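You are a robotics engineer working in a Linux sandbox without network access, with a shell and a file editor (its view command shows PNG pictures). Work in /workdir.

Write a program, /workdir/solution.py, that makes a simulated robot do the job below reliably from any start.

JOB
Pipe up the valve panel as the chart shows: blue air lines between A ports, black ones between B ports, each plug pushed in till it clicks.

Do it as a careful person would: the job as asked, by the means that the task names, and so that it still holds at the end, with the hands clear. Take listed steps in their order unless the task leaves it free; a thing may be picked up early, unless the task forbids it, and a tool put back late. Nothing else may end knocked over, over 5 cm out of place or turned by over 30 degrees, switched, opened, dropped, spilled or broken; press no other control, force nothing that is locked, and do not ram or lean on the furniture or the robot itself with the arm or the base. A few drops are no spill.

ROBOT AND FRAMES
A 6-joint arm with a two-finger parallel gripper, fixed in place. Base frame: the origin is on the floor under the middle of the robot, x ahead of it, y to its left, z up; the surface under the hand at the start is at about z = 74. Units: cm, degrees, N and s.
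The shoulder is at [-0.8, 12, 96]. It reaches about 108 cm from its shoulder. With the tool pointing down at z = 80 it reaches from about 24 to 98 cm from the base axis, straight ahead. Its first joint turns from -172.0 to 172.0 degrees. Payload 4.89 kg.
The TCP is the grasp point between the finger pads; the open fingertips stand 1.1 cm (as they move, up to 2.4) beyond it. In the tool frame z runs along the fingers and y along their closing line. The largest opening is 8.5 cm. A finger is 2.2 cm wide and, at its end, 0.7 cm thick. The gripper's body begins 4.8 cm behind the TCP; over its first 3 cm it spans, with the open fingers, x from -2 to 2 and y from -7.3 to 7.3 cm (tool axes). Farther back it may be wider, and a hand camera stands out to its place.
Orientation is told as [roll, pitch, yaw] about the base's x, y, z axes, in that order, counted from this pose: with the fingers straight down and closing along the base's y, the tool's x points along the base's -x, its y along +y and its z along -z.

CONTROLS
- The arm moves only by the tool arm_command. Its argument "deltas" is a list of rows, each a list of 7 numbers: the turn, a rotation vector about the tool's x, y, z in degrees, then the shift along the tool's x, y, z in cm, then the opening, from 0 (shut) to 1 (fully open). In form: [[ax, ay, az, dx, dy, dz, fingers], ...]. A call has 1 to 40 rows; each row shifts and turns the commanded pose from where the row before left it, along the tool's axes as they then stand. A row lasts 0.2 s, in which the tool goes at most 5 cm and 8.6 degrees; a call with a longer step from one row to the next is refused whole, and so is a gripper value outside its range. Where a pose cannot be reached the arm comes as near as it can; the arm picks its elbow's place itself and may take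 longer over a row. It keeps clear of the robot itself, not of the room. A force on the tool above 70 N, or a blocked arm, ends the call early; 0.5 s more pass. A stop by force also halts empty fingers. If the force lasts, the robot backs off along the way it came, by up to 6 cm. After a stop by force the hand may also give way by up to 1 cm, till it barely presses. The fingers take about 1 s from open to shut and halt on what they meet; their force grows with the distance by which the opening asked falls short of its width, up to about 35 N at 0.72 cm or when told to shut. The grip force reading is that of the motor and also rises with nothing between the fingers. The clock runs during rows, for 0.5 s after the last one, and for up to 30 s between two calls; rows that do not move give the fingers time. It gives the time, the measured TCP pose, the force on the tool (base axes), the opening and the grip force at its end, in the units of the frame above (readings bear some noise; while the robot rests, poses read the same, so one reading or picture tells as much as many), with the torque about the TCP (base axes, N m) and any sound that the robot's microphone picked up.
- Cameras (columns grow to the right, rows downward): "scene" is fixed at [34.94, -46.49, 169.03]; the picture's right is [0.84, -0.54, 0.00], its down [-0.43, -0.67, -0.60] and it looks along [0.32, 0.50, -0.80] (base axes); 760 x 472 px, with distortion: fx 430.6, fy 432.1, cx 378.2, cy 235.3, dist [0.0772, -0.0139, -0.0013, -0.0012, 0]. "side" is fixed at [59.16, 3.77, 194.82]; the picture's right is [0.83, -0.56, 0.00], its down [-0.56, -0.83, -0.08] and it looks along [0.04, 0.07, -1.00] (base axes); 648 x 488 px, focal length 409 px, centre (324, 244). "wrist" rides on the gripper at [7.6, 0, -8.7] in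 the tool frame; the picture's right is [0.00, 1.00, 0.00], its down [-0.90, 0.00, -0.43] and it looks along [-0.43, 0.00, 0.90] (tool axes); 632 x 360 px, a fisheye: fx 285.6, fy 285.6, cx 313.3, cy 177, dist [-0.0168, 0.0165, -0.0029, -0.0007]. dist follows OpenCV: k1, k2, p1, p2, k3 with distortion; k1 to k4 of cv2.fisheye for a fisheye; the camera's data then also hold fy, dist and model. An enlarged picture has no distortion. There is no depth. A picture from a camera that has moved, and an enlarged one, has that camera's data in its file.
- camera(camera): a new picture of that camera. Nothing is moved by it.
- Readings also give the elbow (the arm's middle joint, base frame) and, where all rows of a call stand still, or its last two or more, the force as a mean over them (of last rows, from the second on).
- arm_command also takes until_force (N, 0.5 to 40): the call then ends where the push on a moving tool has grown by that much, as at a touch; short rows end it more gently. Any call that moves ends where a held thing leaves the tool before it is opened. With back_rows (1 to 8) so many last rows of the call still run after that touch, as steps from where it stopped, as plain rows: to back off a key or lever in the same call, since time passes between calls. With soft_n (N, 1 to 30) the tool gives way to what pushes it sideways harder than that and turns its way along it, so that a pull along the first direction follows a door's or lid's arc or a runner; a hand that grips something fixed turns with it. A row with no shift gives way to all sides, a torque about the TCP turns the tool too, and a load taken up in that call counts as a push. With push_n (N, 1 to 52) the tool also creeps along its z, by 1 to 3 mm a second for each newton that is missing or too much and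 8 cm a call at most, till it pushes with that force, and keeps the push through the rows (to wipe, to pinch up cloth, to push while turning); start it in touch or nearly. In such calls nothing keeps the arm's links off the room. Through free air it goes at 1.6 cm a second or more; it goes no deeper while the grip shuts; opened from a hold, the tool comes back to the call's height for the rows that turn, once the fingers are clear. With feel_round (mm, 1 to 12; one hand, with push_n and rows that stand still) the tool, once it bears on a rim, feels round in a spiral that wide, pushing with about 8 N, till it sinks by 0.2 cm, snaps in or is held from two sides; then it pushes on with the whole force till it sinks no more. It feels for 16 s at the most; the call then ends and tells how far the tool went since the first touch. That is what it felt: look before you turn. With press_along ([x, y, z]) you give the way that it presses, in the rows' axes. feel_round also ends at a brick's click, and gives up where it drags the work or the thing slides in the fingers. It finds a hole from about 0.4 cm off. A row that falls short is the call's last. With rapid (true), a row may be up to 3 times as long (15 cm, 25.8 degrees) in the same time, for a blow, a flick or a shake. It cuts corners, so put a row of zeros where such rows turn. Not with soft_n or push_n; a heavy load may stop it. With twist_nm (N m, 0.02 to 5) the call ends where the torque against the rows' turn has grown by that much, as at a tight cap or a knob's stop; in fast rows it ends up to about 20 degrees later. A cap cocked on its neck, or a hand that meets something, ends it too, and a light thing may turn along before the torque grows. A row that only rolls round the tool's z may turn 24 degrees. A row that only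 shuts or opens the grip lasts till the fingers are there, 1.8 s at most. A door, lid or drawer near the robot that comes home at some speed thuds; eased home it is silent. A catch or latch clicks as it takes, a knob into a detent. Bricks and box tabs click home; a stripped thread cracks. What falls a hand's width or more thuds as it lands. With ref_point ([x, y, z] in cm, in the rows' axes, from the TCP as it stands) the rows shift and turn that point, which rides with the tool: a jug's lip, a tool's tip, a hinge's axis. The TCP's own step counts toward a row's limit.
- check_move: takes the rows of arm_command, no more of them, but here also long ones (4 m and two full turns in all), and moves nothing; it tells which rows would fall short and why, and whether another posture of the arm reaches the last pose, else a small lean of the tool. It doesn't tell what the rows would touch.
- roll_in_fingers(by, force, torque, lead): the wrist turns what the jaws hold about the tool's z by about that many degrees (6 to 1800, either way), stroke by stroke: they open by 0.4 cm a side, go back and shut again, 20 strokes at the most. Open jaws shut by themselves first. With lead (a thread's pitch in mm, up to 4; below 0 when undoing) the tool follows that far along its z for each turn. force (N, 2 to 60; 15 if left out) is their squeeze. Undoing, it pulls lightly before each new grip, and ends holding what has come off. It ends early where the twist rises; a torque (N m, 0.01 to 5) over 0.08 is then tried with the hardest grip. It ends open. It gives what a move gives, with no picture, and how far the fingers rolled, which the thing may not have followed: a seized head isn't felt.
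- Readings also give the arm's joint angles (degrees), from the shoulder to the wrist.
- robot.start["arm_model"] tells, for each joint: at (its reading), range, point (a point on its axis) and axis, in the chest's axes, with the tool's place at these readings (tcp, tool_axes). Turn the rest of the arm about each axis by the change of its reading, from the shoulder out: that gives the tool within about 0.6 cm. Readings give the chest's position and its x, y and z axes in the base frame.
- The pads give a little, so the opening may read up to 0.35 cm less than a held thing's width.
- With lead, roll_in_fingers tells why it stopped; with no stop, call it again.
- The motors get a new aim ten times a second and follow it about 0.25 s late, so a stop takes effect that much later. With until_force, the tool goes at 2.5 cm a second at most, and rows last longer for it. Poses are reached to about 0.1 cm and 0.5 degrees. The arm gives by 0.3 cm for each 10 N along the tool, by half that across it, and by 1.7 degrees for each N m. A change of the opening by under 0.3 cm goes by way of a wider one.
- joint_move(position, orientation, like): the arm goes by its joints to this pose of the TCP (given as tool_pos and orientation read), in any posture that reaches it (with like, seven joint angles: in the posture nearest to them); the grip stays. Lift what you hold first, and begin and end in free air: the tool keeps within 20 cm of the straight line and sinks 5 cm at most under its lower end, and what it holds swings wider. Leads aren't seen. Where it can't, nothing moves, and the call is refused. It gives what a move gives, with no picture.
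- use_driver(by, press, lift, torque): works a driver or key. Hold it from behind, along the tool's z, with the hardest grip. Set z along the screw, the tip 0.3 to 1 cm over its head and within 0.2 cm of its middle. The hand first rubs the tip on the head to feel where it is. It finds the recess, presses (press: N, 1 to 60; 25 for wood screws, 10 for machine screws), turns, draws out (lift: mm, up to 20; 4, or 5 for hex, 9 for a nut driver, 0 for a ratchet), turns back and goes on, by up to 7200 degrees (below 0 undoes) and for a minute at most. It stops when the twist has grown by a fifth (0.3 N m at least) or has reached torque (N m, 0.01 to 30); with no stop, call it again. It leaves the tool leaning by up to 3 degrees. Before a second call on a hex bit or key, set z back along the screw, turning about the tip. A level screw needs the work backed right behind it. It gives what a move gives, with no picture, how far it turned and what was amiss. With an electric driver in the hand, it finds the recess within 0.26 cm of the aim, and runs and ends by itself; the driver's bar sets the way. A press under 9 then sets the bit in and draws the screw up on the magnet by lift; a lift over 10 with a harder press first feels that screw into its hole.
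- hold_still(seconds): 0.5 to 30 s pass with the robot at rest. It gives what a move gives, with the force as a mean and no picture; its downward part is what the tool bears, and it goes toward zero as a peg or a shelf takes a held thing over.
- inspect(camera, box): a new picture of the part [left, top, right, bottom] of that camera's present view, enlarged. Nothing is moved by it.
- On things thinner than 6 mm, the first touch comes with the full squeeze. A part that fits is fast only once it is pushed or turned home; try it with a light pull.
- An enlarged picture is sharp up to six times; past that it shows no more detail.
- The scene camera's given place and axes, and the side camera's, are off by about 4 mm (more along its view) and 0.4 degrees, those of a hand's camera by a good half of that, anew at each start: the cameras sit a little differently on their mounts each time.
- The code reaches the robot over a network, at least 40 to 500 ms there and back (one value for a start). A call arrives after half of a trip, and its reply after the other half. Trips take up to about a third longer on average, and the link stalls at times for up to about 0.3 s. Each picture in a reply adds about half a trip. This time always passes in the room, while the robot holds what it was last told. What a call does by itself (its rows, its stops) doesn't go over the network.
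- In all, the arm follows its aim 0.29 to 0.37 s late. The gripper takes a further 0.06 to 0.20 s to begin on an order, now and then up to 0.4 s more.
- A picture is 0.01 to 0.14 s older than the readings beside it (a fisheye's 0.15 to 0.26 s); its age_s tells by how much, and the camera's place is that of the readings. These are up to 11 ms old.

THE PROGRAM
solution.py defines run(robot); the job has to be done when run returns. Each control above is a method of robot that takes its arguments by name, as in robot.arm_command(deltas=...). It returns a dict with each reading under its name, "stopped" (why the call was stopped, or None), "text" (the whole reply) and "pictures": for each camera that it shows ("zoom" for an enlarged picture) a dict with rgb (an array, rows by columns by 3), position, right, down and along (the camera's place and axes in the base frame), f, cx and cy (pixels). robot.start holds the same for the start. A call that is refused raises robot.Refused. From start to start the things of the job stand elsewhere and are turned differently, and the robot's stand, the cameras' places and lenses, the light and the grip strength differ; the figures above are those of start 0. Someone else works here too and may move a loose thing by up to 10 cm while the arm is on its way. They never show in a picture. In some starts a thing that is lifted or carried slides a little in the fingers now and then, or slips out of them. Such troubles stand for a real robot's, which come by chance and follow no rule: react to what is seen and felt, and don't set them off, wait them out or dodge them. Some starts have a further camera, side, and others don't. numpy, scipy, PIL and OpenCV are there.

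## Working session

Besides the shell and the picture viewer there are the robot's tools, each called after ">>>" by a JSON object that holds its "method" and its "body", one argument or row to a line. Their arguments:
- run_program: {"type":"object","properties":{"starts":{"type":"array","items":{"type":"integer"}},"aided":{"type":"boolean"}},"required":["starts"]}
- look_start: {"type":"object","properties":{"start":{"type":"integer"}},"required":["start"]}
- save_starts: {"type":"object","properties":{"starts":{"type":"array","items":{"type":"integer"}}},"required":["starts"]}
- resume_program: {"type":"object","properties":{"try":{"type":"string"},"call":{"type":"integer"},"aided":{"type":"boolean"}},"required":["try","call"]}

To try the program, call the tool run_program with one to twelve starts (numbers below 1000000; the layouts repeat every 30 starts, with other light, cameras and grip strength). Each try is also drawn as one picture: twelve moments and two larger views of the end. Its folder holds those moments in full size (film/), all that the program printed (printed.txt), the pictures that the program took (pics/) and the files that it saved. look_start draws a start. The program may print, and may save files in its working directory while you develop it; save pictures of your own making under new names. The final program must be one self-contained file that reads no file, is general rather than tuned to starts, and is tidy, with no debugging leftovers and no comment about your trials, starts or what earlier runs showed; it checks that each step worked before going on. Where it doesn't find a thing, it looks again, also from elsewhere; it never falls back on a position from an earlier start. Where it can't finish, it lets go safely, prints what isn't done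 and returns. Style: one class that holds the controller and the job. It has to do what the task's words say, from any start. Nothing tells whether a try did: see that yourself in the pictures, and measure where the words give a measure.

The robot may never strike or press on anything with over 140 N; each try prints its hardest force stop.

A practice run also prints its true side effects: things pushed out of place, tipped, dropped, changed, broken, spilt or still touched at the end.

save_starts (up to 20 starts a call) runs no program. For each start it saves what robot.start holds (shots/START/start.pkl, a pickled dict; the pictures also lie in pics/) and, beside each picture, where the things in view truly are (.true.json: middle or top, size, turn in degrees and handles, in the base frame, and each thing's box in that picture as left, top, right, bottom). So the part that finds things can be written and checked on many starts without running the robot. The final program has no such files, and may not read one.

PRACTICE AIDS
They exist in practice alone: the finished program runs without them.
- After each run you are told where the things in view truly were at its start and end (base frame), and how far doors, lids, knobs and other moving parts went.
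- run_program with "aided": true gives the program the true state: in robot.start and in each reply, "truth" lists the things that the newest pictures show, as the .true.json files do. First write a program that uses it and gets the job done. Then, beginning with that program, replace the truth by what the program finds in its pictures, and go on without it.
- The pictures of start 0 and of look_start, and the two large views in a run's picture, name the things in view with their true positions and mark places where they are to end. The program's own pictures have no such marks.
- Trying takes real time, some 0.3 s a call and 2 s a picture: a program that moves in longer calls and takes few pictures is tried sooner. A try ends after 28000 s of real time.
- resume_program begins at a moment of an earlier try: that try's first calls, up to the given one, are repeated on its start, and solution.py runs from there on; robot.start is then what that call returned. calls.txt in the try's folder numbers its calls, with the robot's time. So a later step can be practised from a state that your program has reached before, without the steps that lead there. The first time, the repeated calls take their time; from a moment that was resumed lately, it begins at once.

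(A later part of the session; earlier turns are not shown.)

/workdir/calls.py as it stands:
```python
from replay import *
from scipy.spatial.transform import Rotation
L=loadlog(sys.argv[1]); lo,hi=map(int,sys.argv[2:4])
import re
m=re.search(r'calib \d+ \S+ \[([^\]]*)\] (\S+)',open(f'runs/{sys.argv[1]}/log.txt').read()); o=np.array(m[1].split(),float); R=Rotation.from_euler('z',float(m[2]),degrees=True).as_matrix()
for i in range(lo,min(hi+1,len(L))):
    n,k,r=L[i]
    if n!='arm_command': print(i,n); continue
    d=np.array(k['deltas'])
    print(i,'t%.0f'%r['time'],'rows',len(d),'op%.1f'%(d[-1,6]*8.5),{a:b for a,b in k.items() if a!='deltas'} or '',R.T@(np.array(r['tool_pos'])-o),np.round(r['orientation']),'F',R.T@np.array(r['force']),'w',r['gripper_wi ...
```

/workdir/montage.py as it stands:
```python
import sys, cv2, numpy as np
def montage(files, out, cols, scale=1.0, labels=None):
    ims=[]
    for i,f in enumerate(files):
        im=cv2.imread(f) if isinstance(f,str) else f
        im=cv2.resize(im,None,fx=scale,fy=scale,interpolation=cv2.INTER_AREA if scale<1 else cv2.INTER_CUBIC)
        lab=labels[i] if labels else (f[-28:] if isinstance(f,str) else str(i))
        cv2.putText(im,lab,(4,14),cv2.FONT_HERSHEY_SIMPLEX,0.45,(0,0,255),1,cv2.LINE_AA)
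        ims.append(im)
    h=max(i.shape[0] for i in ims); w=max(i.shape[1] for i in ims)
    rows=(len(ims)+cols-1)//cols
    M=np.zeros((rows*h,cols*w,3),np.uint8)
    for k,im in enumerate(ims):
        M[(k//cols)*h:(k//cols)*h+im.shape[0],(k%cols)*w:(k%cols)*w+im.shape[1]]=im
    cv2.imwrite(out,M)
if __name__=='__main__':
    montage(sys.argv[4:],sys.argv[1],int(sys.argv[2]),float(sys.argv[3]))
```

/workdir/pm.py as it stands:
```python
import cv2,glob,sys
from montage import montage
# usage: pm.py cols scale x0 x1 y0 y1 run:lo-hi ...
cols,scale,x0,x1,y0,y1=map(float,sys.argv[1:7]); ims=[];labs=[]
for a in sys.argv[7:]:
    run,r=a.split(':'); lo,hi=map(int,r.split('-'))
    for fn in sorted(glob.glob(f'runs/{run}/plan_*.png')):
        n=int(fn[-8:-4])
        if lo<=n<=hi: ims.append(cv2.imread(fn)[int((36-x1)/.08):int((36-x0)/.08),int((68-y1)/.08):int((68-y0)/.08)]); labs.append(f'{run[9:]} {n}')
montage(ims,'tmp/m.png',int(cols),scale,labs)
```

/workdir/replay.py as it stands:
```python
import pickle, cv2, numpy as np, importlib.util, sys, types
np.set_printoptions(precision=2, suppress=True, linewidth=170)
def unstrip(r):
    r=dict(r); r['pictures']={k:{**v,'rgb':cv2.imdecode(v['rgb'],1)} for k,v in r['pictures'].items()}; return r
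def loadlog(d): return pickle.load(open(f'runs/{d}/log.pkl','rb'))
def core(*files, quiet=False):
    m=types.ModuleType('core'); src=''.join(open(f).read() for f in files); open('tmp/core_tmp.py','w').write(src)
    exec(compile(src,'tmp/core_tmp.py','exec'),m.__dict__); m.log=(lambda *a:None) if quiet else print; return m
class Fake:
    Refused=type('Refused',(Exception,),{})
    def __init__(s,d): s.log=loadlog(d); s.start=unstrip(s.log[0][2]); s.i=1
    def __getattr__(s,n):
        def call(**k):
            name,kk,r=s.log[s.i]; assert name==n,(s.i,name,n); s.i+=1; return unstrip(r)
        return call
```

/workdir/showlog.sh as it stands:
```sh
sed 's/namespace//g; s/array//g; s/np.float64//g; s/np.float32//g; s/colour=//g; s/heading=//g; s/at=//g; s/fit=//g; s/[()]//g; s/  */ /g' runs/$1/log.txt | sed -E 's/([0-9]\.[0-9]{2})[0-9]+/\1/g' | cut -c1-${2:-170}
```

```bash
cd /workdir; cat src/b_map.py src/c_find.py src/dev_rec.py src/dev_run.py; python3 calls.py 022_start91 309 316; ls runs/022_start91 runs/022_start91/pics | head -30
```

```text
    # ---------------------------------------------------------------- mapping the bench

    def hidden(self, view):
        """The pixels in which the fixtures or the open fingers hide the bench."""
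        mask = np.zeros(view.rgb.shape[:2], np.uint8)
        position, axes = self.measured(view.reading)
        half = view.reading["gripper_width"] / 2
        ahead = 1.2 + 1.3 * np.sqrt(max(1 - (half / 4.3) ** 2, 0))
        solids = [corners(box) for box in self.fixtures]
        solids += [position + corners(np.array(box)) @ axes.T for side in (-1, 1) for box in (
            [(-1.3, side * (half - 0.2), -3.0), (1.3, side * (half + 1.9), ahead + 0.15)],
            [(-2.1, side * (half - 1.5), -6.0), (2.1, side * 8.0, ahead - 3.4)])]
        for solid in solids:
            if ((solid - view.eye) @ view.axes[2]).min() > 0.5:
                outline = np.clip(project(view, solid), -3e4, 3e4).astype(np.int32)
                cv2.fillConvexPoly(mask, cv2.convexHull(outline), 1)
        return mask

    def colours(self, view, points, step):
        """Per point: how blue, black and brass it is, whether it is in sight, and how much blue light it gives."""
        pixels = project(view, points).astype(np.float32)
        seen = cv2.remap(1 - self.hidden(view), pixels[..., 0], pixels[..., 1], cv2.INTER_NEAREST) > 0
        seen = ndimage.binary_erosion(seen, border_value=1)
        if seen.sum() < 400:
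            return np.zeros(seen.shape + (5,), np.float32)
        level = np.log(sample(view, points) + 8.0)
        light, tint = level.mean(-1), level[..., 2] - level[..., :2].mean(-1)
        pale = seen & (light >= np.percentile(light[seen], 55))
        bench = seen & (light > np.median(light[pale]) - 0.4) & (np.abs(tint - np.median(tint[pale])) < 0.1)
        coarse = (level.shape[1] // 8, level.shape[0] // 8)
        blurred = [cv2.GaussianBlur(cv2.resize(layer.astype(np.float32), coarse, interpolation=cv2.INTER_AREA),
                                    (0, 0), 0.2 / step) for layer in (bench, bench * light, bench * tint)]
        usual = [(total + 1e-3 * np.median(layer[pale])) / (blurred[0] + 1e-3)
                 for total, layer in zip(blurred[1:], (light, tint))]
        light, tint = (layer - cv2.resize(mean, layer.shape[::-1]) for layer, mean in zip((light, tint), usual))
        blue, brass = ramp(tint, 0.35, 0.7), ramp(tint, -0.2, -0.45)
        black = ramp(light, -0.4, -0.8) * ramp(tint, 0.5, 0.3) * (1 - brass)
        glow = np.exp(light) * np.maximum(tint, 0)
        return np.dstack([blue, black, brass, np.ones_like(blue), glow]).astype(np.float32) * seen[..., None]

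    def mosaic(self, views, low, high, step):
        """A plan of the bench between two corners; each point comes from the view most nearly above it."""
        x, y = np.arange(low[0], high[0], step), np.arange(low[1], high[1], step)
        points = np.dstack(np.broadcast_arrays(x[:, None], y[None, :], BENCH + 0.5))
        layers, slant = np.zeros(points.shape[:2] + (5,), np.float32), np.full(points.shape[:2], np.inf)
        for view in views:
            size = len(view.rgb)
            outline = on_plane(view, [(0, 0), (0, size), (size, 0), (size, size)], 2, BENCH + 0.5)[:, :2]
            first, last = (np.maximum((edge - low) / step, 0).astype(int) for edge in (outline.min(0), outline.max(0)))
            window = np.s_[first[0]:last[0], first[1]:last[1]]
            if min(points[window].shape[:2]) < 16:
                continue
            colours = self.colours(view, points[window], step)
            away = np.linalg.norm(points[window][..., :2] - view.eye[:2], axis=-1)
            better = (colours[..., SEEN] > 0) & (away < slant[window])
            layers[window][better], slant[window][better] = colours[better], away[better]
        plan = SimpleNamespace(layers=layers, low=np.array(low, float), step=step, views=views)
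        plan.plugs = self.find_plugs(plan)
        thick = cv2.distanceTransform((layers[..., BRASS] > 0.5).astype(np.uint8), cv2.DIST_L2, 5) * step > 0.55
        plan.fittings = cKDTree(plan.low + step * np.argwhere(thick))    # brass that is no plug's pin
        return plan

    def survey(self, spots, views=()):
        """Makes a fresh plan of the bench round spots; views already taken may be added to it."""
        self.opening = 1.0
        spots, views = list(spots), list(views)
        while spots:
            spots.sort(key=lambda spot: np.linalg.norm(self.pose()[:2] - spot))
            pose = self.viewpoint(spots.pop(0), (42, 38, 34, 30))
            if pose is not None:
                self.travel(pose)
                views.append(self.look(SURVEY_BOX))
        self.plan = self.mosaic(views, (-36, -68), (36, 68), 0.08)
        dump('plan', self.plan)

    @staticmethod
    def read(plan, layer, points):
        return ndimage.map_coordinates(layer, np.moveaxis((points - plan.low) / plan.step, -1, 0), order=1)

    def plug_fit(self, plan, colour, places):
        """How well a plug of that colour fits at places (x, y, heading); 1 at best."""
        def mean(layer, along, across):
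            a, b = (v.ravel() for v in np.meshgrid(along, across))
            cos, sin = heading(places[:, 2])[..., None]
            points = np.stack([a * cos - b * sin, a * sin + b * cos], -1) + places[:, None, :2]
            return self.read(plan, layer, points).mean(1)

        own, brass = plan.layers[..., colour], plan.layers[..., BRASS]
        body = mean(own, np.linspace(-1.4, 1.0, 9), np.linspace(-0.5, 0.5, 5))
        flanks = mean(own, np.linspace(-1.4, 1.0, 7), (-0.95, -0.75, 0.75, 0.95))
        ends = mean(own, (-1.85, -1.65, 1.25, 1.45), (-0.55, -0.45, 0.45, 0.55))
        pin = mean(brass, np.linspace(1.3, 2.2, 5), (-0.18, 0.0, 0.18))
        beyond = mean(brass, np.linspace(2.0, 3.6, 5), (-1.0, -0.65, 0.65, 1.0))
        hose = mean(own, np.linspace(-3.3, -2.5, 3), (-0.1, 0.1))
        return 0.55 * body - 0.25 * flanks - 0.15 * ends + 0.35 * pin - 0.6 * beyond + 0.1 * hose

    def find_plugs(self, plan):
        """The loose plugs on a plan, the clearest first."""
        plugs = []
        for colour in (BLUE, BLACK):
            solid = ndimage.binary_closing(plan.layers[..., colour] > 0.5, iterations=int(round(0.1 / plan.step)))
            depth = cv2.distanceTransform(solid.astype(np.uint8), cv2.DIST_L2, 5) * plan.step
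            pins = cv2.distanceTransform((plan.layers[..., BRASS] < 0.5).astype(np.uint8), cv2.DIST_L2, 5) * plan.step
            cores, count = ndimage.label((depth > 0.4) & (depth < 1.2) & (pins < 2.2))
            for core in ndimage.center_of_mass(cores > 0, cores, range(1, count + 1)):
                place = np.r_[plan.low + plan.step * np.array(core), 0.0]
                for shifts, turns in ((np.linspace(-0.6, 0.6, 5), np.arange(0, 360, 12)),
                                      (np.linspace(-0.3, 0.3, 7), np.linspace(-9, 9, 7)),
                                      (np.linspace(-0.08, 0.08, 5), np.linspace(-3, 3, 7))):
                    places = place + np.stack(np.meshgrid(shifts, shifts, turns), -1).reshape(-1, 3)
                    fits = self.plug_fit(plan, colour, places)
                    place = places[np.argmax(fits)]
                if fits.max() > 0.55 and not (-4 < place[0] < 3 and abs(place[1]) < 25):
                    plugs.append(SimpleNamespace(colour=colour, at=place[:2], heading=wrapped(place[2]),
                                                 fit=fits.max(), hose=np.zeros((0, 2))))
        plugs.sort(key=lambda plug: -plug.fit)
        return [plug for i, plug in enumerate(plugs)
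                if all(np.linalg.norm(plug.at - other.at) > 1.1 for other in plugs[:i])]

    @staticmethod
    def tail(plug):
        """Where a plug's hose begins and which way it runs."""
        return np.r_[plug.at - PLUG_HALF * heading(plug.heading), plug.heading + 180]

    def trace(self, colour, start, plugs):
        """Follows a hose from start (x, y, heading): its way, and the one of plugs that it ends in, or None."""
        plan = self.plan
        own, other = (np.minimum(1.2 * cv2.GaussianBlur(plan.layers[..., layer], (0, 0), 0.1 / plan.step), 1)
                      for layer in (colour, 1 - colour))
        likely = np.maximum.reduce([own, 0.6 * other, 0.6 * plan.layers[..., BRASS], 0.55 * (1 - plan.layers[..., SEEN])])
        turns = np.linspace(-28, 28, 15)
        shifts = np.linspace(-0.6, 0.6, 7)[:, None] * heading(start[2] + 90)
        states = np.array([(*(start[:2] + shift), start[2] + turn, 0.0) for shift in shifts for turn in (-12, 0, 12)])
        costs, ways = np.zeros(len(states)), states[:, None, :2]
        least, best = 40.0, None
        for length in np.arange(0.5, HOSE_LENGTH + 4, 0.5):
            angles = states[:, 2:3] + turns
            points = states[:, None, :2] + 0.5 * np.moveaxis(heading(angles), 0, -1)
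            total = (costs[:, None] + 3 * (1 - self.read(plan, likely, points)) ** 2
                     + (turns / 30) ** 2 + ((turns - states[:, 3:]) / 20) ** 2).ravel()
            order = np.argsort(total)[:6000]
            states = np.dstack([points, angles, np.broadcast_to(turns, angles.shape)]).reshape(-1, 4)[order]
            cells = np.round(states[:, :3] / (0.25, 0.25, 8.0)) @ (1e6, 1e3, 1.0)
            keep = np.sort(np.unique(cells, return_index=True)[1])[:1200]
            states, costs = states[keep], total[order[keep]]
            ways = np.concatenate([ways[order[keep] // len(turns)], states[:, None, :2]], 1)
            if length < HOSE_LENGTH:
                open_way = ways[0]
            for plug in plugs:
                end = self.tail(plug)
                final = (costs + np.sum((states[:, :2] - end[:2]) ** 2, 1) / 0.5 ** 2
                         + (wrapped(states[:, 2] - end[2] - 180) / 20) ** 2 + (length - HOSE_LENGTH) ** 2)
                if final.min() < least:
                    least, best = final.min(), (ways[np.argmin(final)], plug)
        log('   trace', colour, start, least)
        if best is None:
            astray = self.read(plan, likely, open_way) < 0.3
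            astray[:6] = False    # the bright collar and its surroundings
            return open_way[np.cumsum(astray) <= 2], None
        way, plug = best
        plug.hose = way[::-1]
        return way, plug

    def loose_lines(self):
        """The lines on the plan, each with its colour, its way and the one or two plugs found on it."""
        lines, plugs = [], list(self.plan.plugs)
        while plugs:
            plug = plugs.pop(0)
            way, mate = self.trace(plug.colour, self.tail(plug), [other for other in plugs if other.colour == plug.colour])
            plug.hose = way
            plugs = [other for other in plugs if other is not mate]
            lines.append(SimpleNamespace(colour=plug.colour, way=way, plugs=[plug] + [mate] * (mate is not None)))
        return lines

    def times_covered(self, line, lines):
        """How often other lines cross over a line; where both have one colour, that counts half."""
        glow = ndimage.maximum_filter(self.plan.layers[..., GLOW], 3)
        count = 0.0
        for other in lines:
            if other is line:
                continue
            blue, black = (resampled([one.plugs[0].at, *one.way, *(plug.at for plug in one.plugs[1:])], 0.1)
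                           for one in sorted((line, other), key=lambda one: one.colour))
            shine = self.read(self.plan, glow, blue)
            crossings, number = ndimage.label(cKDTree(black).query(blue)[0] < 0.3)
            for crossing in range(1, number + 1):
                upper = BLACK if shine[crossings == crossing].min() < 0.6 * np.median(shine) else BLUE
                count += 0.5 if other.colour == line.colour else upper == other.colour
        return count

    def room(self, spots, line=None):
        """How far spots are from anything on the plan but line, and from what the plan doesn't show."""
        layers = self.plan.layers[::3, ::3]
        taken = (layers[..., :SEEN].max(-1) > 0.6) | (layers[..., SEEN] < 0.5)
        points = self.plan.low + 3 * self.plan.step * np.argwhere(taken)
        if line is not None:
            ends = [plug.at + ahead * heading(plug.heading) for plug in line.plugs for ahead in (-1, 0, 1, 2)]
            points = points[cKDTree([*line.way, *ends]).query(points)[0] > 1.3]
        return cKDTree(points).query(spots)[0]


class Recorder:
    def __init__(self, robot):
        self._r = robot; self.start = robot.start; self.Refused = robot.Refused; self.log = [('start', {}, self._strip(robot.start))]
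    def _strip(self, r):
        r = dict(r)
        r['pictures'] = {k: {**v, 'rgb': cv2.imencode('.png', np.ascontiguousarray(v['rgb']))[1]} for k, v in r.get('pictures', {}).items()}
        return r
    def __getattr__(self, n):
        def call(**k):
            r = getattr(self._r, n)(**k); self.log.append((n, k, self._strip(r))); return r
        return call
    def save(self):
        import pickle; pickle.dump(self.log, open('log.pkl', 'wb'))


def log(*a):
    with open('log.txt', 'a') as f: print('[%d %.0f]' % (len(REC[0].log) - 1, REC[0].log[-1][2].get('time', 0)), *a, file=f)


def dump(name, plan):
    L = plan.layers; im = np.full(L.shape[:2] + (3,), 235., np.float32) * np.where(L[..., 3:4] > 0, 1, 0.6)
    for k, c in enumerate([(255, 80, 0), (0, 0, 0), (0, 150, 255)]): im = im * (1 - L[..., k:k + 1]) + L[..., k:k + 1] * np.array(c)
    im = im.astype(np.uint8)
    px = lambda p: tuple(np.round((np.array(p) - plan.low) / plan.step)[::-1].astype(int).tolist())
    for q in plan.plugs: cv2.line(im, px(q.at - 2.3 * heading(q.heading)), px(q.at + 2.3 * heading(q.heading)), (0, 200, 0), 2)
    cv2.imwrite('%s_%04d.png' % (name, len(REC[0].log) - 1), im[::-1, ::-1])


def dev_scene(p): p.robot.camera(camera='scene')


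REC = []
def run(robot):
    np.set_printoptions(precision=2, suppress=True, linewidth=200)
    rec = Recorder(robot); REC[:] = [rec]
    try:
        p = Piper(rec)
        p.work()
    finally:
        rec.save()
309 inspect
310 t864 rows 2 op0.0  [ 18.21 -24.15  76.52] [-0. -1.  1.] F [ 0.3 -0.5 -0.4] w 1.41 g 20.4  
311 t866 rows 3 op0.0  [ 18.15 -24.26  80.44] [-0. -1.  1.] F [-0.6 -0.2 -1.2] w 1.41 g 20.3  
312 t880 rows 28 op0.0 {'until_force': 5} [  0.59 -43.42  89.9 ] [ 0. -1. -0.] F [ 0.3  0.8 -1.1] w 1.41 g 21.2  stopped in row 13: the force on the tool changed by as much as was ask
313 t885 rows 21 op0.0  [ 17.92 -24.34  78.39] [-0. -0.  1.] F [ 0.   0.1 -0.1] w 1.41 g 21.2  
314 t887 rows 2 op2.7  [ 17.92 -24.34  78.39] [-0.  0.  1.] F [0.5 0.4 0.6] w 2.78 g 0.0  
315 t889 rows 4 op2.7  [ 17.88 -24.24  88.28] [-0. -0.  1.] F [0.3 0.6 0.3] w 2.78 g 0.1  
316 t890 rows 1 op2.7 {'until_force': 20} [ 17.87 -24.25  88.26] [-0.  0.  1.] F [-1.   0.9  0.5] w 2.78 g 0.1  
runs/022_start91:
calls.txt
close_0034.png
close_0061.png
close_0088.png
close_0115.png
close_0139.png
close_0164.png
close_0197.png
close_0224.png
close_0251.png
close_0277.png
close_0303.png
close_1131.png
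close_1578.png
close_1760.png
film
film.png
log.pkl
log.txt
pics
plan_0017.png
plan_0030.png
plan_0032.png
plan_0059.png
plan_0084.png
plan_0086.png
plan_0113.png
plan_0135.png
plan_0137.png
```

```bash
cd /workdir; ls runs/022_start91 | grep plan | tr '\n' ' '; python3 pm.py 3 0.8 -35 36 -60 30 022_start91:295-470
```

```text
plan_0017.png plan_0030.png plan_0032.png plan_0059.png plan_0084.png plan_0086.png plan_0113.png plan_0135.png plan_0137.png plan_0162.png plan_0187.png plan_0193.png plan_0195.png plan_0222.png plan_0247.png plan_0249.png plan_0275.png plan_0299.png plan_0301.png plan_0326.png plan_0332.png plan_0352.png plan_0374.png plan_0380.png plan_0400.png plan_0445.png plan_0465.png plan_0479.png plan_0499.png plan_0512.png plan_0532.png plan_0545.png plan_0565.png plan_0578.png plan_0598.png plan_0612.png plan_0632.png plan_0646.png plan_0666.png plan_0679.png plan_0699.png plan_0713.png plan_0733.png plan_0747.png plan_0767.png plan_0780.png plan_0800.png plan_0818.png plan_0838.png plan_0852.png plan_0872.png plan_0885.png plan_0905.png plan_0919.png plan_0939.png plan_0952.png plan_0972.png plan_0987.png plan_1007.png plan_1020.png plan_1040.png plan_1057.png plan_1077.png plan_1095.png plan_1115.png plan_1129.png plan_1153.png plan_1159.png plan_1179.png plan_1202.png plan_1208.png plan_1228.png plan_1247.png plan_1253.png plan_1273.png plan_1293.png plan_1299.png plan_1319.png plan_1355.png plan_1375.png plan_1393.png plan_1413.png plan_1430.png plan_1450.png plan_1468.png plan_1488.png plan_1501.png plan_1521.png plan_1539.png plan_1559.png plan_1576.png plan_1600.png plan_1606.png plan_1626.png plan_1648.png plan_1654.png plan_1674.png plan_1696.png plan_1702.png plan_1722.png plan_1758.png 
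```

View /workdir/tmp/m.png

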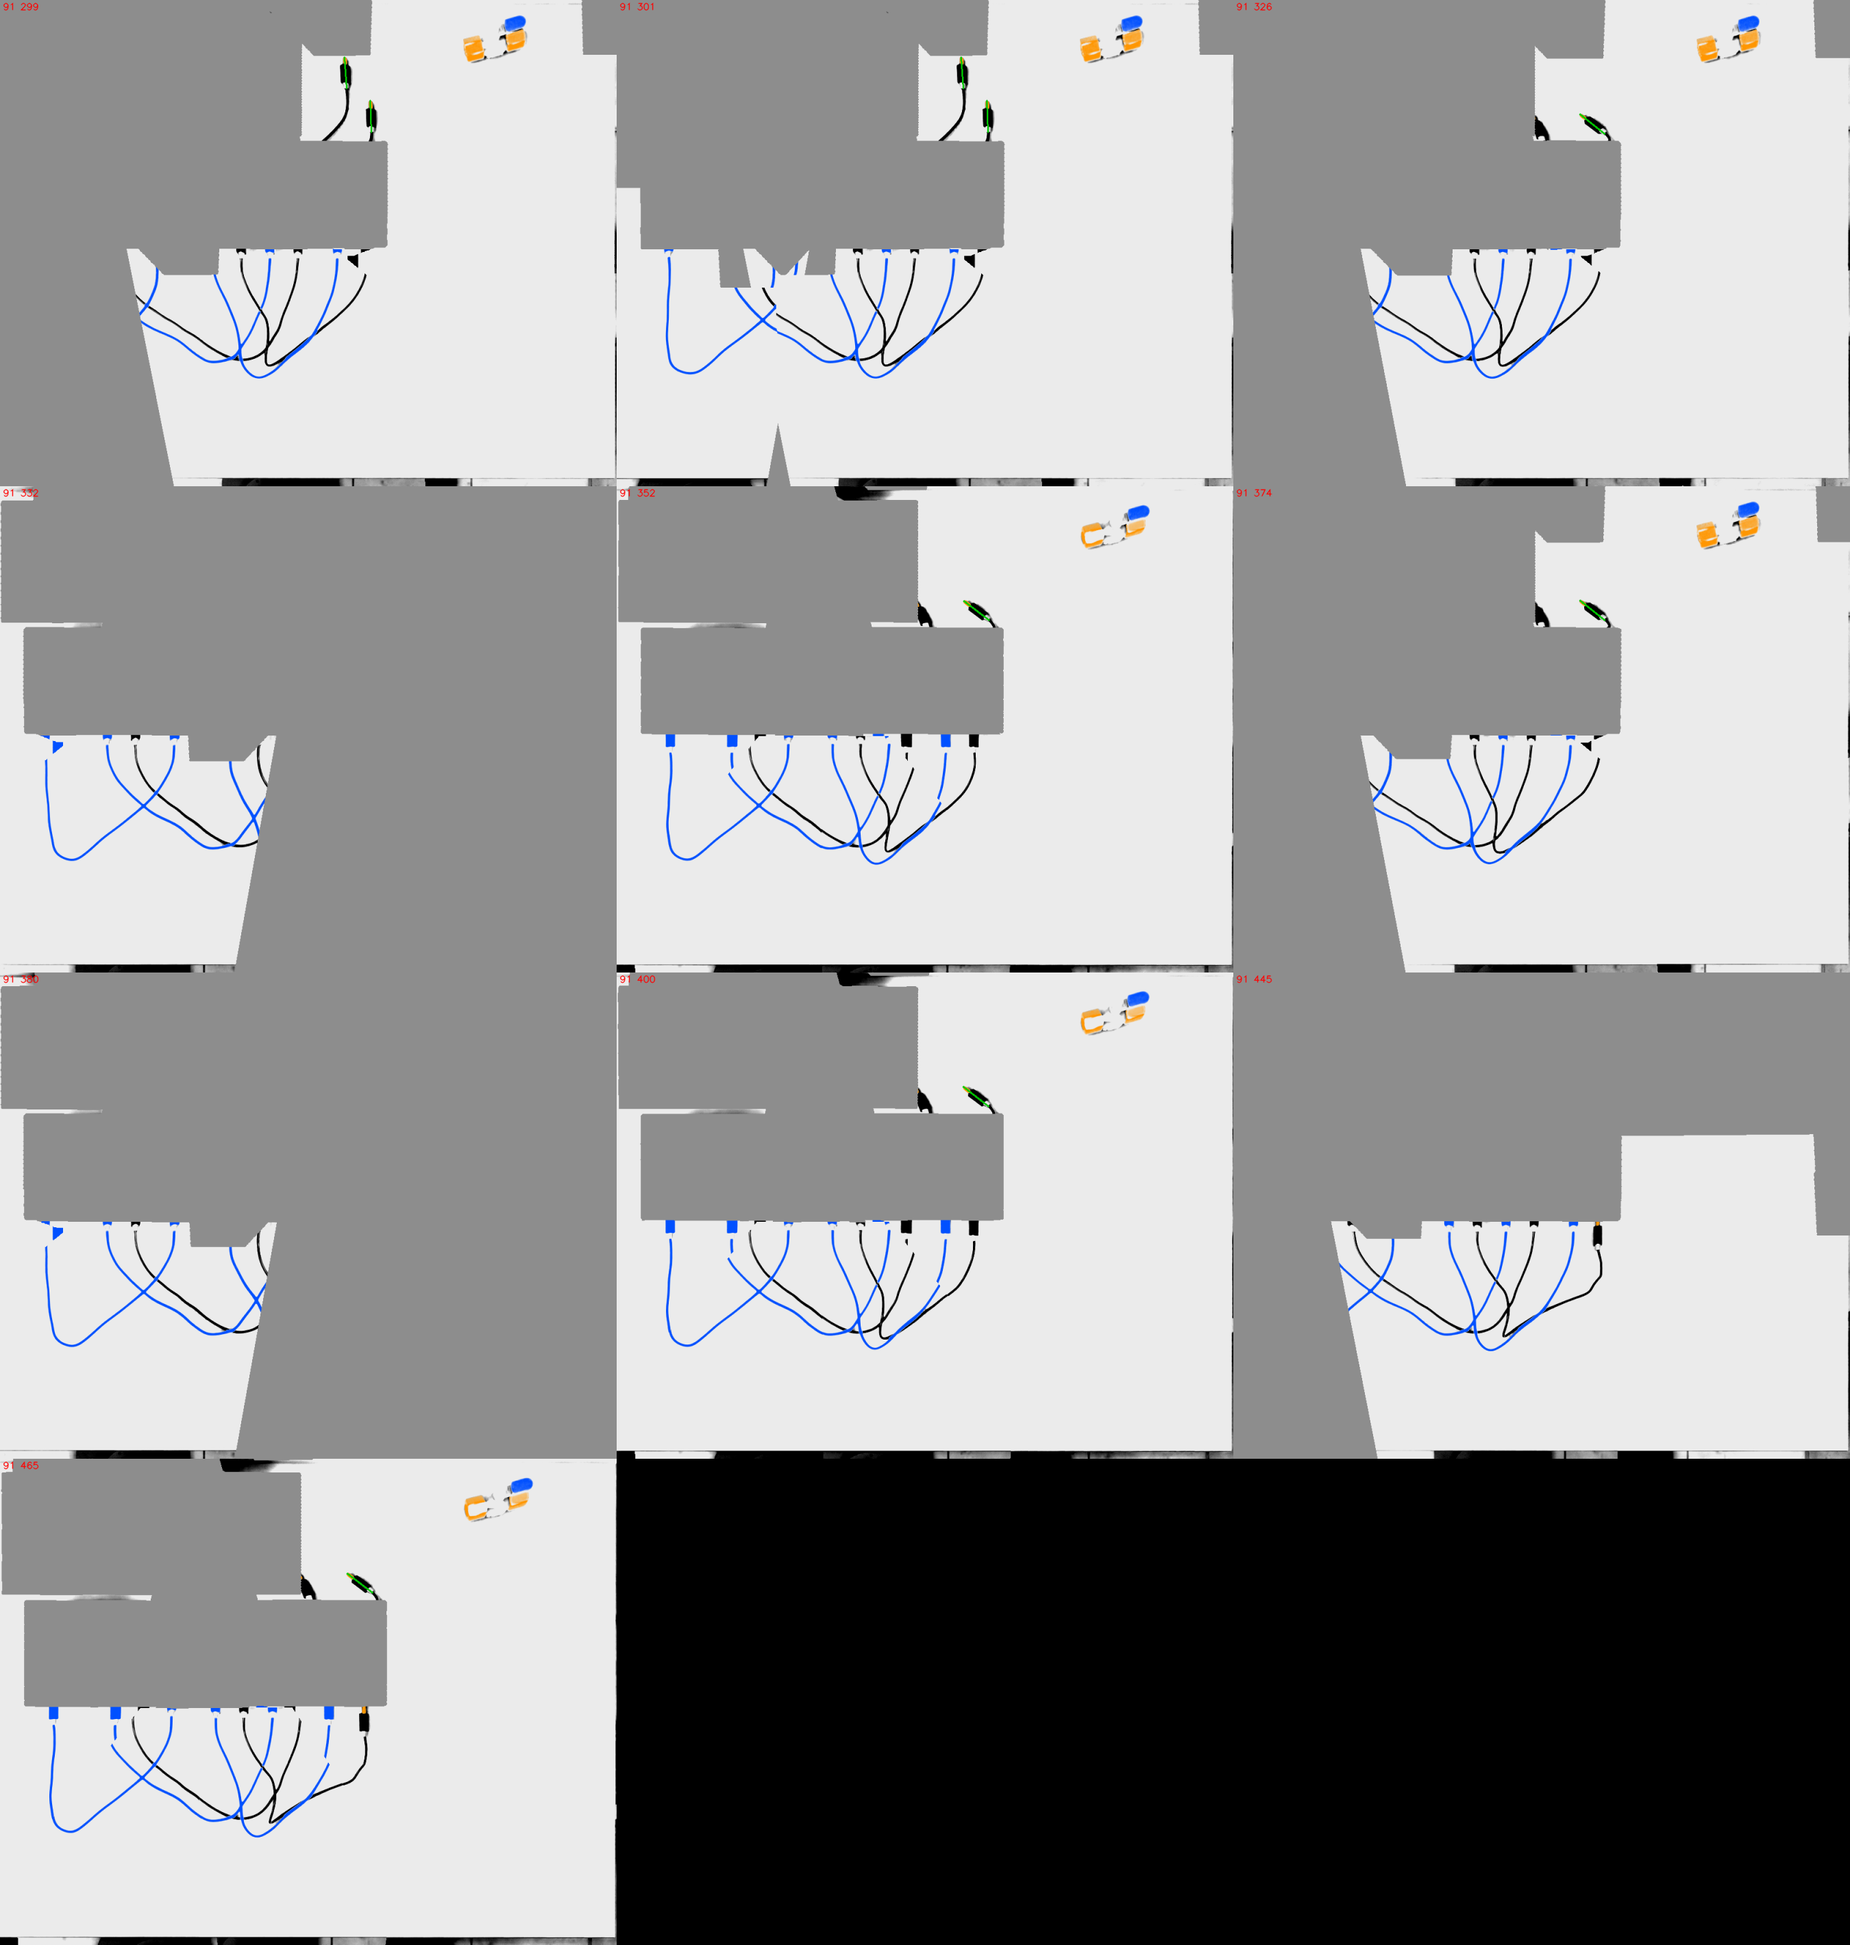

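```bash
cd /workdir; python3 calls.py 022_start91 404 445 | cut -c1-190; sh showlog.sh 022_start91 200 | awk -F'[][ ]' '$2>=300 && $2<=466' | grep -E 'options|port |trace' | cut -c1-160 | head -70; grep -h snag runs/022_*/log.txt runs/021_*/log.txt runs/020_*/log.txt runs/018_*/log.txt runs/017_*/log.txt | cut -c1-60,170-260
```

```text
404 t1102 rows 8 op1.8 {'until_force': 3} [ -8.15 -21.    76.41] [  0.  -0. -25.] F [0.1 0.6 1.7] w 1.77 g 0.0  stopped in row 8: the force on the tool changed by as much as was aske
405 t1103 rows 2 op1.8  [ -8.13 -20.99  76.53] [  0.  -0. -25.] F [-0.4  0.3 -1. ] w 1.77 g 0.0  
406 t1105 rows 2 op0.0  [ -8.14 -20.99  76.53] [  0.  -0. -25.] F [-0.8 -0.7 -0.6] w 0.21 g 20.1  
407 t1107 rows 3 op0.0  [ -7.93 -20.98  80.13] [  0.   0. -25.] F [ 10.8  -3.3 -10.4] w 0.21 g 20.6  
408 t1109 rows 17 op0.0 {'until_force': 5} [ -7.83 -20.99  80.43] [  0.   1. -25.] F [ 7.5 -3.9 -8.2] w 0.21 g 20.6  stopped in row 1: the force on the tool changed by as much as was aske
409 t1112 rows 10 op0.0  [ -8.52 -21.04  78.73] [  0.  -1. -25.] F [-0.2  0.2 -0.2] w 0.21 g 20.7 pop 
410 t1114 rows 2 op2.7  [ -8.52 -21.04  78.74] [  0.  -1. -25.] F [ 0.3 -0.4 -0.3] w 2.71 g 0.0  
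411 t1115 rows 4 op2.7  [ -8.55 -20.98  88.85] [  0.  -1. -25.] F [-0.3 -0.1  0.5] w 2.71 g 0.1  
412 t1117 rows 1 op2.7 {'until_force': 20} [ -8.54 -20.98  88.84] [  0.  -1. -25.] F [-0.1  0.4  0.2] w 2.71 g 0.1  
413 t1120 rows 14 op8.5  [ -2.49  12.22 100.31] [-0.  6.  0.] F [ 0.2 -0.2 -0.9] w 8.53 g 0.0  
414 inspect
415 t1125 rows 12 op8.5  [ -2.53 -11.95 100.5 ] [-0.  6.  0.] F [-0.1  0.5  0.7] w 8.53 g 0.0  
416 inspect
417 t1128 rows 7 op2.7  [ -3.62 -22.86  85.51] [-0. -0.  0.] F [-0.5  0.9 -0.5] w 2.72 g 0.1  
418 t1130 rows 5 op2.7  [ -3.44 -23.07  79.24] [-0. -0.  0.] F [-0.3  0.5 -0.1] w 2.72 g 0.0  
419 t1131 rows 2 op2.7  [ -3.42 -22.94  79.16] [-0. -0.  0.] F [ 0.1  0.2 -0.7] w 2.76 g 0.1  
420 t1133 rows 2 op2.7  [ -3.5  -23.    79.18] [-0. -0.  0.] F [ 0.4 -0.2 -0.5] w 2.76 g 0.1  
421 t1134 rows 2 op2.7  [ -3.51 -22.97  79.04] [-0. -0.  0.] F [-0.  -0.7  0.3] w 2.76 g 0.0  
422 t1136 rows 2 op0.0  [ -3.55 -22.94  79.08] [-0. -0.  0.] F [-0.2 -0.3 -0.8] w 0.0 g 15.0  
423 t1138 rows 2 op2.7  [ -3.56 -22.94  79.08] [-0. -0.  0.] F [-0.2 -0.2  0. ] w 2.71 g 0.0  
424 t1140 rows 4 op2.7  [ -3.63 -22.99  89.09] [-0. -0.  0.] F [-0.3 -0.9  0.2] w 2.71 g 0.1  
425 t1141 rows 1 op2.7 {'until_force': 20} [ -3.63 -22.99  89.05] [-0. -0.  0.] F [-0.4  0.5  0.9] w 2.71 g 0.0  
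426 t1146 rows 16 op8.5  [ -2.64  12.03 100.01] [-1.  6. -0.] F [ 0.3 -0.4  0.5] w 8.48 g 0.0  
427 inspect
428 t1150 rows 12 op8.5  [ -2.33 -11.94 100.52] [-0.  6. -0.] F [ 0.2 -0.8  0.6] w 8.48 g 0.1  
429 inspect
430 t1153 rows 7 op2.7  [ -3.45 -23.08  85.22] [-1. -1. -0.] F [-0.  -0.4  0.4] w 2.76 g 0.1  
431 t1155 rows 5 op2.7  [ -3.34 -23.05  79.21] [-1. -1. -0.] F [ 0.2 -0.3 -0.3] w 2.76 g 0.0  
432 t1156 rows 2 op2.7  [ -3.33 -23.04  79.12] [-1. -1. -0.] F [0.6 0.4 0. ] w 2.76 g 0.1  
433 t1158 rows 2 op2.7  [ -3.49 -23.02  79.14] [-1. -1. -0.] F [ 0.1 -0.4 -0.1] w 2.76 g 0.0  
434 t1160 rows 2 op0.0  [ -3.49 -23.02  79.13] [-1. -1. -0.] F [0.3 0.4 1.1] w 0.0 g 17.4  
435 t1162 rows 2 op2.7  [ -3.49 -23.02  79.14] [-1. -1. -0.] F [-0.3  0.3 -0.2] w 2.67 g 0.1  
436 t1164 rows 4 op2.7  [ -3.65 -22.89  89.2 ] [-1. -1. -0.] F [-0.1  0.4  0. ] w 2.67 g 0.0  
437 t1165 rows 1 op2.7 {'until_force': 20} [ -3.66 -22.88  89.17] [-1. -1. -0.] F [0.2 0.1 0.6] w 2.67 g 0.1  
438 t1169 rows 16 op8.5  [-2.42 12.   99.98] [-0.  6.  0.] F [ 0.   0.1 -0.9] w 8.47 g 0.0  
439 inspect
440 t1173 rows 10 op8.5  [ -2.18 -11.96 100.36] [-0.  6.  0.] F [-0.2  0.5 -0.6] w 8.47 g 0.0  
441 inspect
442 t1176 rows 8 op8.5  [-14.69 -12.18 106.3 ] [-1.  7.  0.] F [-0.1 -0.2  0. ] w 8.47 g 0.1  
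443 inspect
444 t1181 rows 12 op8.5  [-14.72 -40.11 106.65] [-0.  7.  0.] F [-0.7  0.  -0.2] w 8.47 g 0.1  
445 inspect
[318 0] port 0 0.88 -0.04
[318 0] port 2 0.90 -0.02
[318 0] port 3 0.91 -0.02
[318 0] port 4 0.93 -4.44e-16
[320 0] port 6 0.94 0.01
[320 0] port 7 0.93 -4.44e-16
[320 0] port 8 0.92 -4.44e-16
[320 0] port 9 0.92 -0.02
[320 0] port 10 0.95 0.01
[320 0] port 11 0.95 0.01
[326 0] trace 1 [ 16.42 -24.25 232. ] 40.0
[326 0] options []
[332 0] options []
[352 0] trace 1 [ 16.36 -24.37 232. ] 40.0
[352 0] options [11.7, 1, 'hose']
[366 0] port 0 0.90 -4.44e-16
[366 0] port 2 0.89 -0.02
[366 0] port 3 0.90 -0.02
[366 0] port 4 0.90 -0.02
[368 0] port 6 0.92 -4.44e-16
[368 0] port 7 0.91 -0.02
[368 0] port 8 0.90 -0.02
[368 0] port 9 0.90 -0.04
[368 0] port 10 0.93 -4.44e-16
[368 0] port 11 1.0 0.23
[374 0] trace 1 [ 16.41 -24.26 232. ] 40.0
[374 0] options []
[380 0] options []
[400 0] trace 1 [ 16.41 -24.3 232. ] 40.0
[400 0] options [12.4, 1, 'hose']
[414 0] port 0 0.91 -4.44e-16
[414 0] port 2 0.92 -4.44e-16
[414 0] port 3 0.92 -0.02
[414 0] port 4 0.92 -4.44e-16
[416 0] port 6 0.94 0.01
[416 0] port 7 0.92 -0.02
[416 0] port 8 0.92 -4.44e-16
[416 0] port 9 0.91 -0.02
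[416 0] port 10 0.94 0.01
[416 0] port 11 0.46 1.70
[427 0] port 0 0.91 -4.44e-16
[427 0] port 2 0.91 -4.44e-16
[427 0] port 3 0.91 -4.44e-16
[427 0] port 4 0.93 0.01
[429 0] port 6 0.93 0.01
[429 0] port 7 0.92 -0.02
[429 0] port 8 0.91 -4.44e-16
[429 0] port 9 0.92 -0.02
[429 0] port 10 0.95 0.01
[429 0] port 11 0.46 1.67
[439 0] port 0 0.90 -0.02
[439 0] port 2 0.91 -4.44e-16
[439 0] port 3 0.91 -0.02
[439 0] port 4 0.93 -4.44e-16
[441 0] port 6 0.96 0.03
[441 0] port 7 0.94 -4.44e-16
[441 0] port 8 0.93 -4.44e-16
[441 0] port 9 0.92 -4.44e-16
[441 0] port 10 0.95 0.01
[441 0] port 11 0.43 1.65
[445 0] trace 1 [ -2.1 -5.62 180. ] 40.0
[465 0] trace 1 [ -2.1 -5.61 180. ] 40.0
[465 0] trace 1 [ 16.41 -24.38 233. ] 40.0
[42 88]   snag stopped in row 3: the held thing left the too
[312 880]   snag stopped in row 13: the force on the tool ch 0.59 -43.42  89.9 ] [ 0.3  0.8 -1.1]
[360 997]   snag stopped in row 1: the force on the tool cha9.68 -19.74  81.55] [ 4.3 -2.4 -2.3]
[408 1109]   snag stopped in row 1: the force on the tool ch-7.82 -20.99  80.43] [ 7.5 -3.9 -8.2]
[1188 2947]   snag stopped in row 2: the force on the tool c-10.2  -17.6   83.26] [ 3.  -1.1 -2.8]
[1327 3279]   snag stopped in row 1: the force on the tool c-10.45 -17.59  81.39] [ 5.7 -3.1 -2.9]
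[1634 4015]   snag stopped in row 4: the force on the tool c-15.93 -15.94  87.25] [ 2.3 -1.7 -1.7]
[1682 4129]   snag stopped in row 2: the force on the tool c-15.12 -17.17  83.63] [ 3.3 -1.5 -1.2]
[1730 4240]   snag stopped in row 1: the force on the tool c -9.98 -19.38  81.14] [ 7.3 -3.5 -3.9]
[42 80]   snag stopped in row 4: the held thing left the too
[108 280]   snag stopped in row 12: the force on the tool ch17.48  12.61 111.  ] [ 2.3 -3.1 -5.1]
[130 340]   snag stopped in row 12: the force on the tool pa13.51  14.72 116.25] [ 2.4 -1.  -0.7]
[223 594]   snag stopped in row 4: the held thing left the t
[434 1299]   snag stopped in row 4: the held thing left the 
[309 831]   snag stopped in row 14: the force on the tool ch17.78 -28.85 114.26] [-0.9  0.2 -1.3]
[328 888]   snag stopped in row 12: the force on the tool ch14.8  -33.05 112.38] [-1.2  0.8 -4.8]
[347 946]   snag stopped in row 13: the force on the tool ch16.92 -31.99 116.57] [-1.4  1.1 -6.9]
[365 997]   snag stopped in row 9: the force on the tool cha8.32 -36.04 105.49] [-0.3  0.3 -5.3]
[384 1050]   snag stopped in row 12: the force on the tool c 10.18 -36.3  111.54] [-0.4  1.6 -4.4]
[403 1102]   snag stopped in row 9: the force on the tool ch10.2  -40.9  103.12] [-0.9  3.  -5.7]
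```

```bash
cd /workdir; cat pics.py; ls runs/022_start91/pics | sed -n '60,110p' | tr '\n' ' '; ls runs/022_start91/film; for r in runs/0{17,18,20,21,22}_*; do if grep -q aside $r/log.txt; then echo $r $(grep -c aside $r/log.txt) $(grep -c snag $r/log.txt); fi; done
```

```text
import sys
from replay import *
from montage import montage
# usage: pics.py run out cols scale idx...
L=loadlog(sys.argv[1]); ims=[];labs=[]
for a in sys.argv[5:]:
    i=int(a); r=unstrip(L[i][2])
    for k,v in r['pictures'].items(): ims.append(v['rgb'][...,::-1].copy()); labs.append(f'{i} {k}')
montage(ims,sys.argv[2],int(sys.argv[3]),float(sys.argv[4]),labs)
1016_zoom.png 1018_zoom.json 1018_zoom.png 1020_zoom.json 1020_zoom.png 1022_zoom.json 1022_zoom.png 1024_zoom.json 1024_zoom.png 1026_zoom.json 1026_zoom.png 1028_zoom.json 1028_zoom.png 102_zoom.json 102_zoom.png 1030_zoom.json 1030_zoom.png 1032_zoom.json 1032_zoom.png 1034_zoom.json 1034_zoom.png 1036_zoom.json 1036_zoom.png 1038_zoom.json 1038_zoom.png 1051_zoom.json 1051_zoom.png 1053_zoom.json 1053_zoom.png 1055_zoom.json 1055_zoom.png 1057_zoom.json 1057_zoom.png 1059_zoom.json 1059_zoom.png 105_zoom.json 105_zoom.png 1061_zoom.json 1061_zoom.png 1064_zoom.json 1064_zoom.png 1066_zoom.json 1066_zoom.png 1068_zoom.json 1068_zoom.png 1070_zoom.json 1070_zoom.png 1072_zoom.json 1072_zoom.png 1074_zoom.json 1074_zoom.png 00_0s.png
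01_90s.png
02_174s.png
03_356s.png
04_736s.png
05_1125s.png
06_1384s.png
07_1900s.png
08_2603s.png
09_3380s.png
10_3746s.png
11_4360s.png
runs/018_start102 1 0
runs/018_start105 1 0
runs/018_start115 2 0
runs/018_start65 1 0
runs/018_start66 1 1
runs/018_start69 1 0
runs/018_start70 2 0
runs/018_start79 1 0
runs/018_start86 1 0
runs/020_start100 1 0
runs/020_start116 1 0
runs/020_start145 1 0
runs/020_start68 1 1
runs/021_start130 2 0
runs/021_start135 1 0
runs/021_start146 1 0
runs/021_start175 2 0
runs/021_start98 1 0
runs/022_start107 1 0
runs/022_start109 1 0
runs/022_start123 1 0
runs/022_start90 1 1
runs/022_start91 1 8
runs/022_start95 1 0
runs/022_start99 1 0
```

```bash
cd /workdir; python3 pics.py 022_start91 tmp/m.png 3 0.8 299 303 309 320 416 326 2>&1 | tail -3; grep -B4 -A3 snag runs/022_start90/log.txt runs/022_start93/log.txt runs/020_start68/log.txt runs/018_start66/log.txt | cut -c1-220
```

```text
runs/022_start90/log.txt-[34 0] pick namespace(colour=0, at=array([-4.18, 48.27]), heading=np.float64(-27.0), fit=np.float32(1.0), hose=array([], shape=(0, 2), dtype=float64)) [ -4.8   48.59  76.54 -27.    -0.  ]
runs/022_start90/log.txt-[39 0]   pin 1.56 2.4 0.8399999999999999
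runs/022_start90/log.txt-[40 84]   shut 1.42 [-4.79 48.53 76.54] [-0.    0.09 -0.2 ]
runs/022_start90/log.txt-[40 84]   top [ -4.89  48.62 137.9    0.   -60.  ]
runs/022_start90/log.txt:[42 88]   snag stopped in row 3: the held thing left the tool; the commanded pose is now the measured one [-4.85 48.61 85.4 ] [-0.3 -0.3 -0.3]
runs/022_start90/log.txt-[44 92] TROUBLE a line was caught, or slipped, as it was lifted
runs/022_start90/log.txt-[51 0]    trace 0 [ -6.28  48.72 158.  ] 5.840111632425623
runs/022_start90/log.txt-[51 0]    trace 1 [  5.63  36.86 194.  ] 5.083212627247853
--
runs/022_start93/log.txt-[34 0] pick namespace(colour=0, at=array([ 3.12, 47.15]), heading=np.float64(3.0), fit=np.float32(1.0), hose=array([], shape=(0, 2), dtype=float64)) [ 2.42 47.11 76.54  3.   -0.  ]
runs/022_start93/log.txt-[39 0]   pin 1.62 2.46 0.8399999999999999
runs/022_start93/log.txt-[40 75]   shut 1.4 [ 2.39 47.1  76.59] [-0.07  0.03  0.08]
runs/022_start93/log.txt-[40 75]   top [  2.49  47.08 137.9    0.   -60.  ]
runs/022_start93/log.txt:[42 80]   snag stopped in row 4: the held thing left the tool; the commanded pose is now the measured one [ 2.42 47.14 87.63] [0.5 0.4 0. ]
runs/022_start93/log.txt-[44 83] TROUBLE a line was caught, or slipped, as it was lifted
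runs/022_start93/log.txt-[51 0]    trace 0 [  1.57  42.51 164.  ] 5.9287699337844835
runs/022_start93/log.txt-[51 0]    trace 0 [  2.44  31.76 169.  ] 6.007949959928987
--
runs/020_start68/log.txt-[214 0] pick namespace(colour=0, at=array([-19.77, -28.2 ]), heading=np.float64(-126.0), fit=np.float32(1.0)) [ -19.36  -27.64   76.57 -126.     -0.  ]
runs/020_start68/log.txt-[220 0]   pin 1.76 2.62 0.8600000000000001
runs/020_start68/log.txt-[221 589]   shut 1.39 [-19.32 -27.57  76.62] [0.06 0.12 0.41]
runs/020_start68/log.txt-[221 589]   top [-19.54 -27.67 137.9    0.     0.  ]
runs/020_start68/log.txt:[223 594]   snag stopped in row 4: the held thing left the tool; the commanded pose is now the measured one [-19.47 -27.6   87.25] [ 0.07 -0.07  0.2 ]
runs/020_start68/log.txt-[225 597] TROUBLE a line was caught, or slipped, as it was lifted
runs/020_start68/log.txt-[232 0]    trace 0 [-14.15 -28.61 102.  ] 5.404744161658306
runs/020_start68/log.txt-[232 0]    trace 1 [  9.68 -46.46 190.  ] 5.015842348496085
--
runs/018_start66/log.txt-[424 0] line (6, 10) 6 [(np.float64(4.131601886794342), 1, 10, array([-16. ,   0.9])), (np.float64(-6.675), -1, 6, array([-18. , -30.3]))]
runs/018_start66/log.txt-[426 0] pick namespace(colour=0, at=array([ 14.87, -38.7 ]), heading=np.float64(35.0), fit=np.float32(0.9998315)) [ 14.3  -39.1   76.57  35.     0.  ]
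runs/018_start66/log.txt-[432 1293]   shut 1.4 [ 14.24 -39.07  76.58] [ 0.13 -0.18  0.11]
runs/018_start66/log.txt-[432 1293]   top [ 14.19 -39.11 137.9    0.   -40.  ]
runs/018_start66/log.txt:[434 1299]   snag stopped in row 4: the held thing left the tool; the commanded pose is now the measured one [ 14.21 -38.79  88.57] [-0.78 -0.21  0.2 ]
runs/018_start66/log.txt-[436 1302] TROUBLE a line was caught, or slipped, as it was lifted
runs/018_start66/log.txt-[443 0]    trace 0 [ 15.93 -43.24 198.  ] 5.031307552886754
runs/018_start66/log.txt-[443 0]    trace 1 [ 18.45 -26.79 187.  ] 40.0
```

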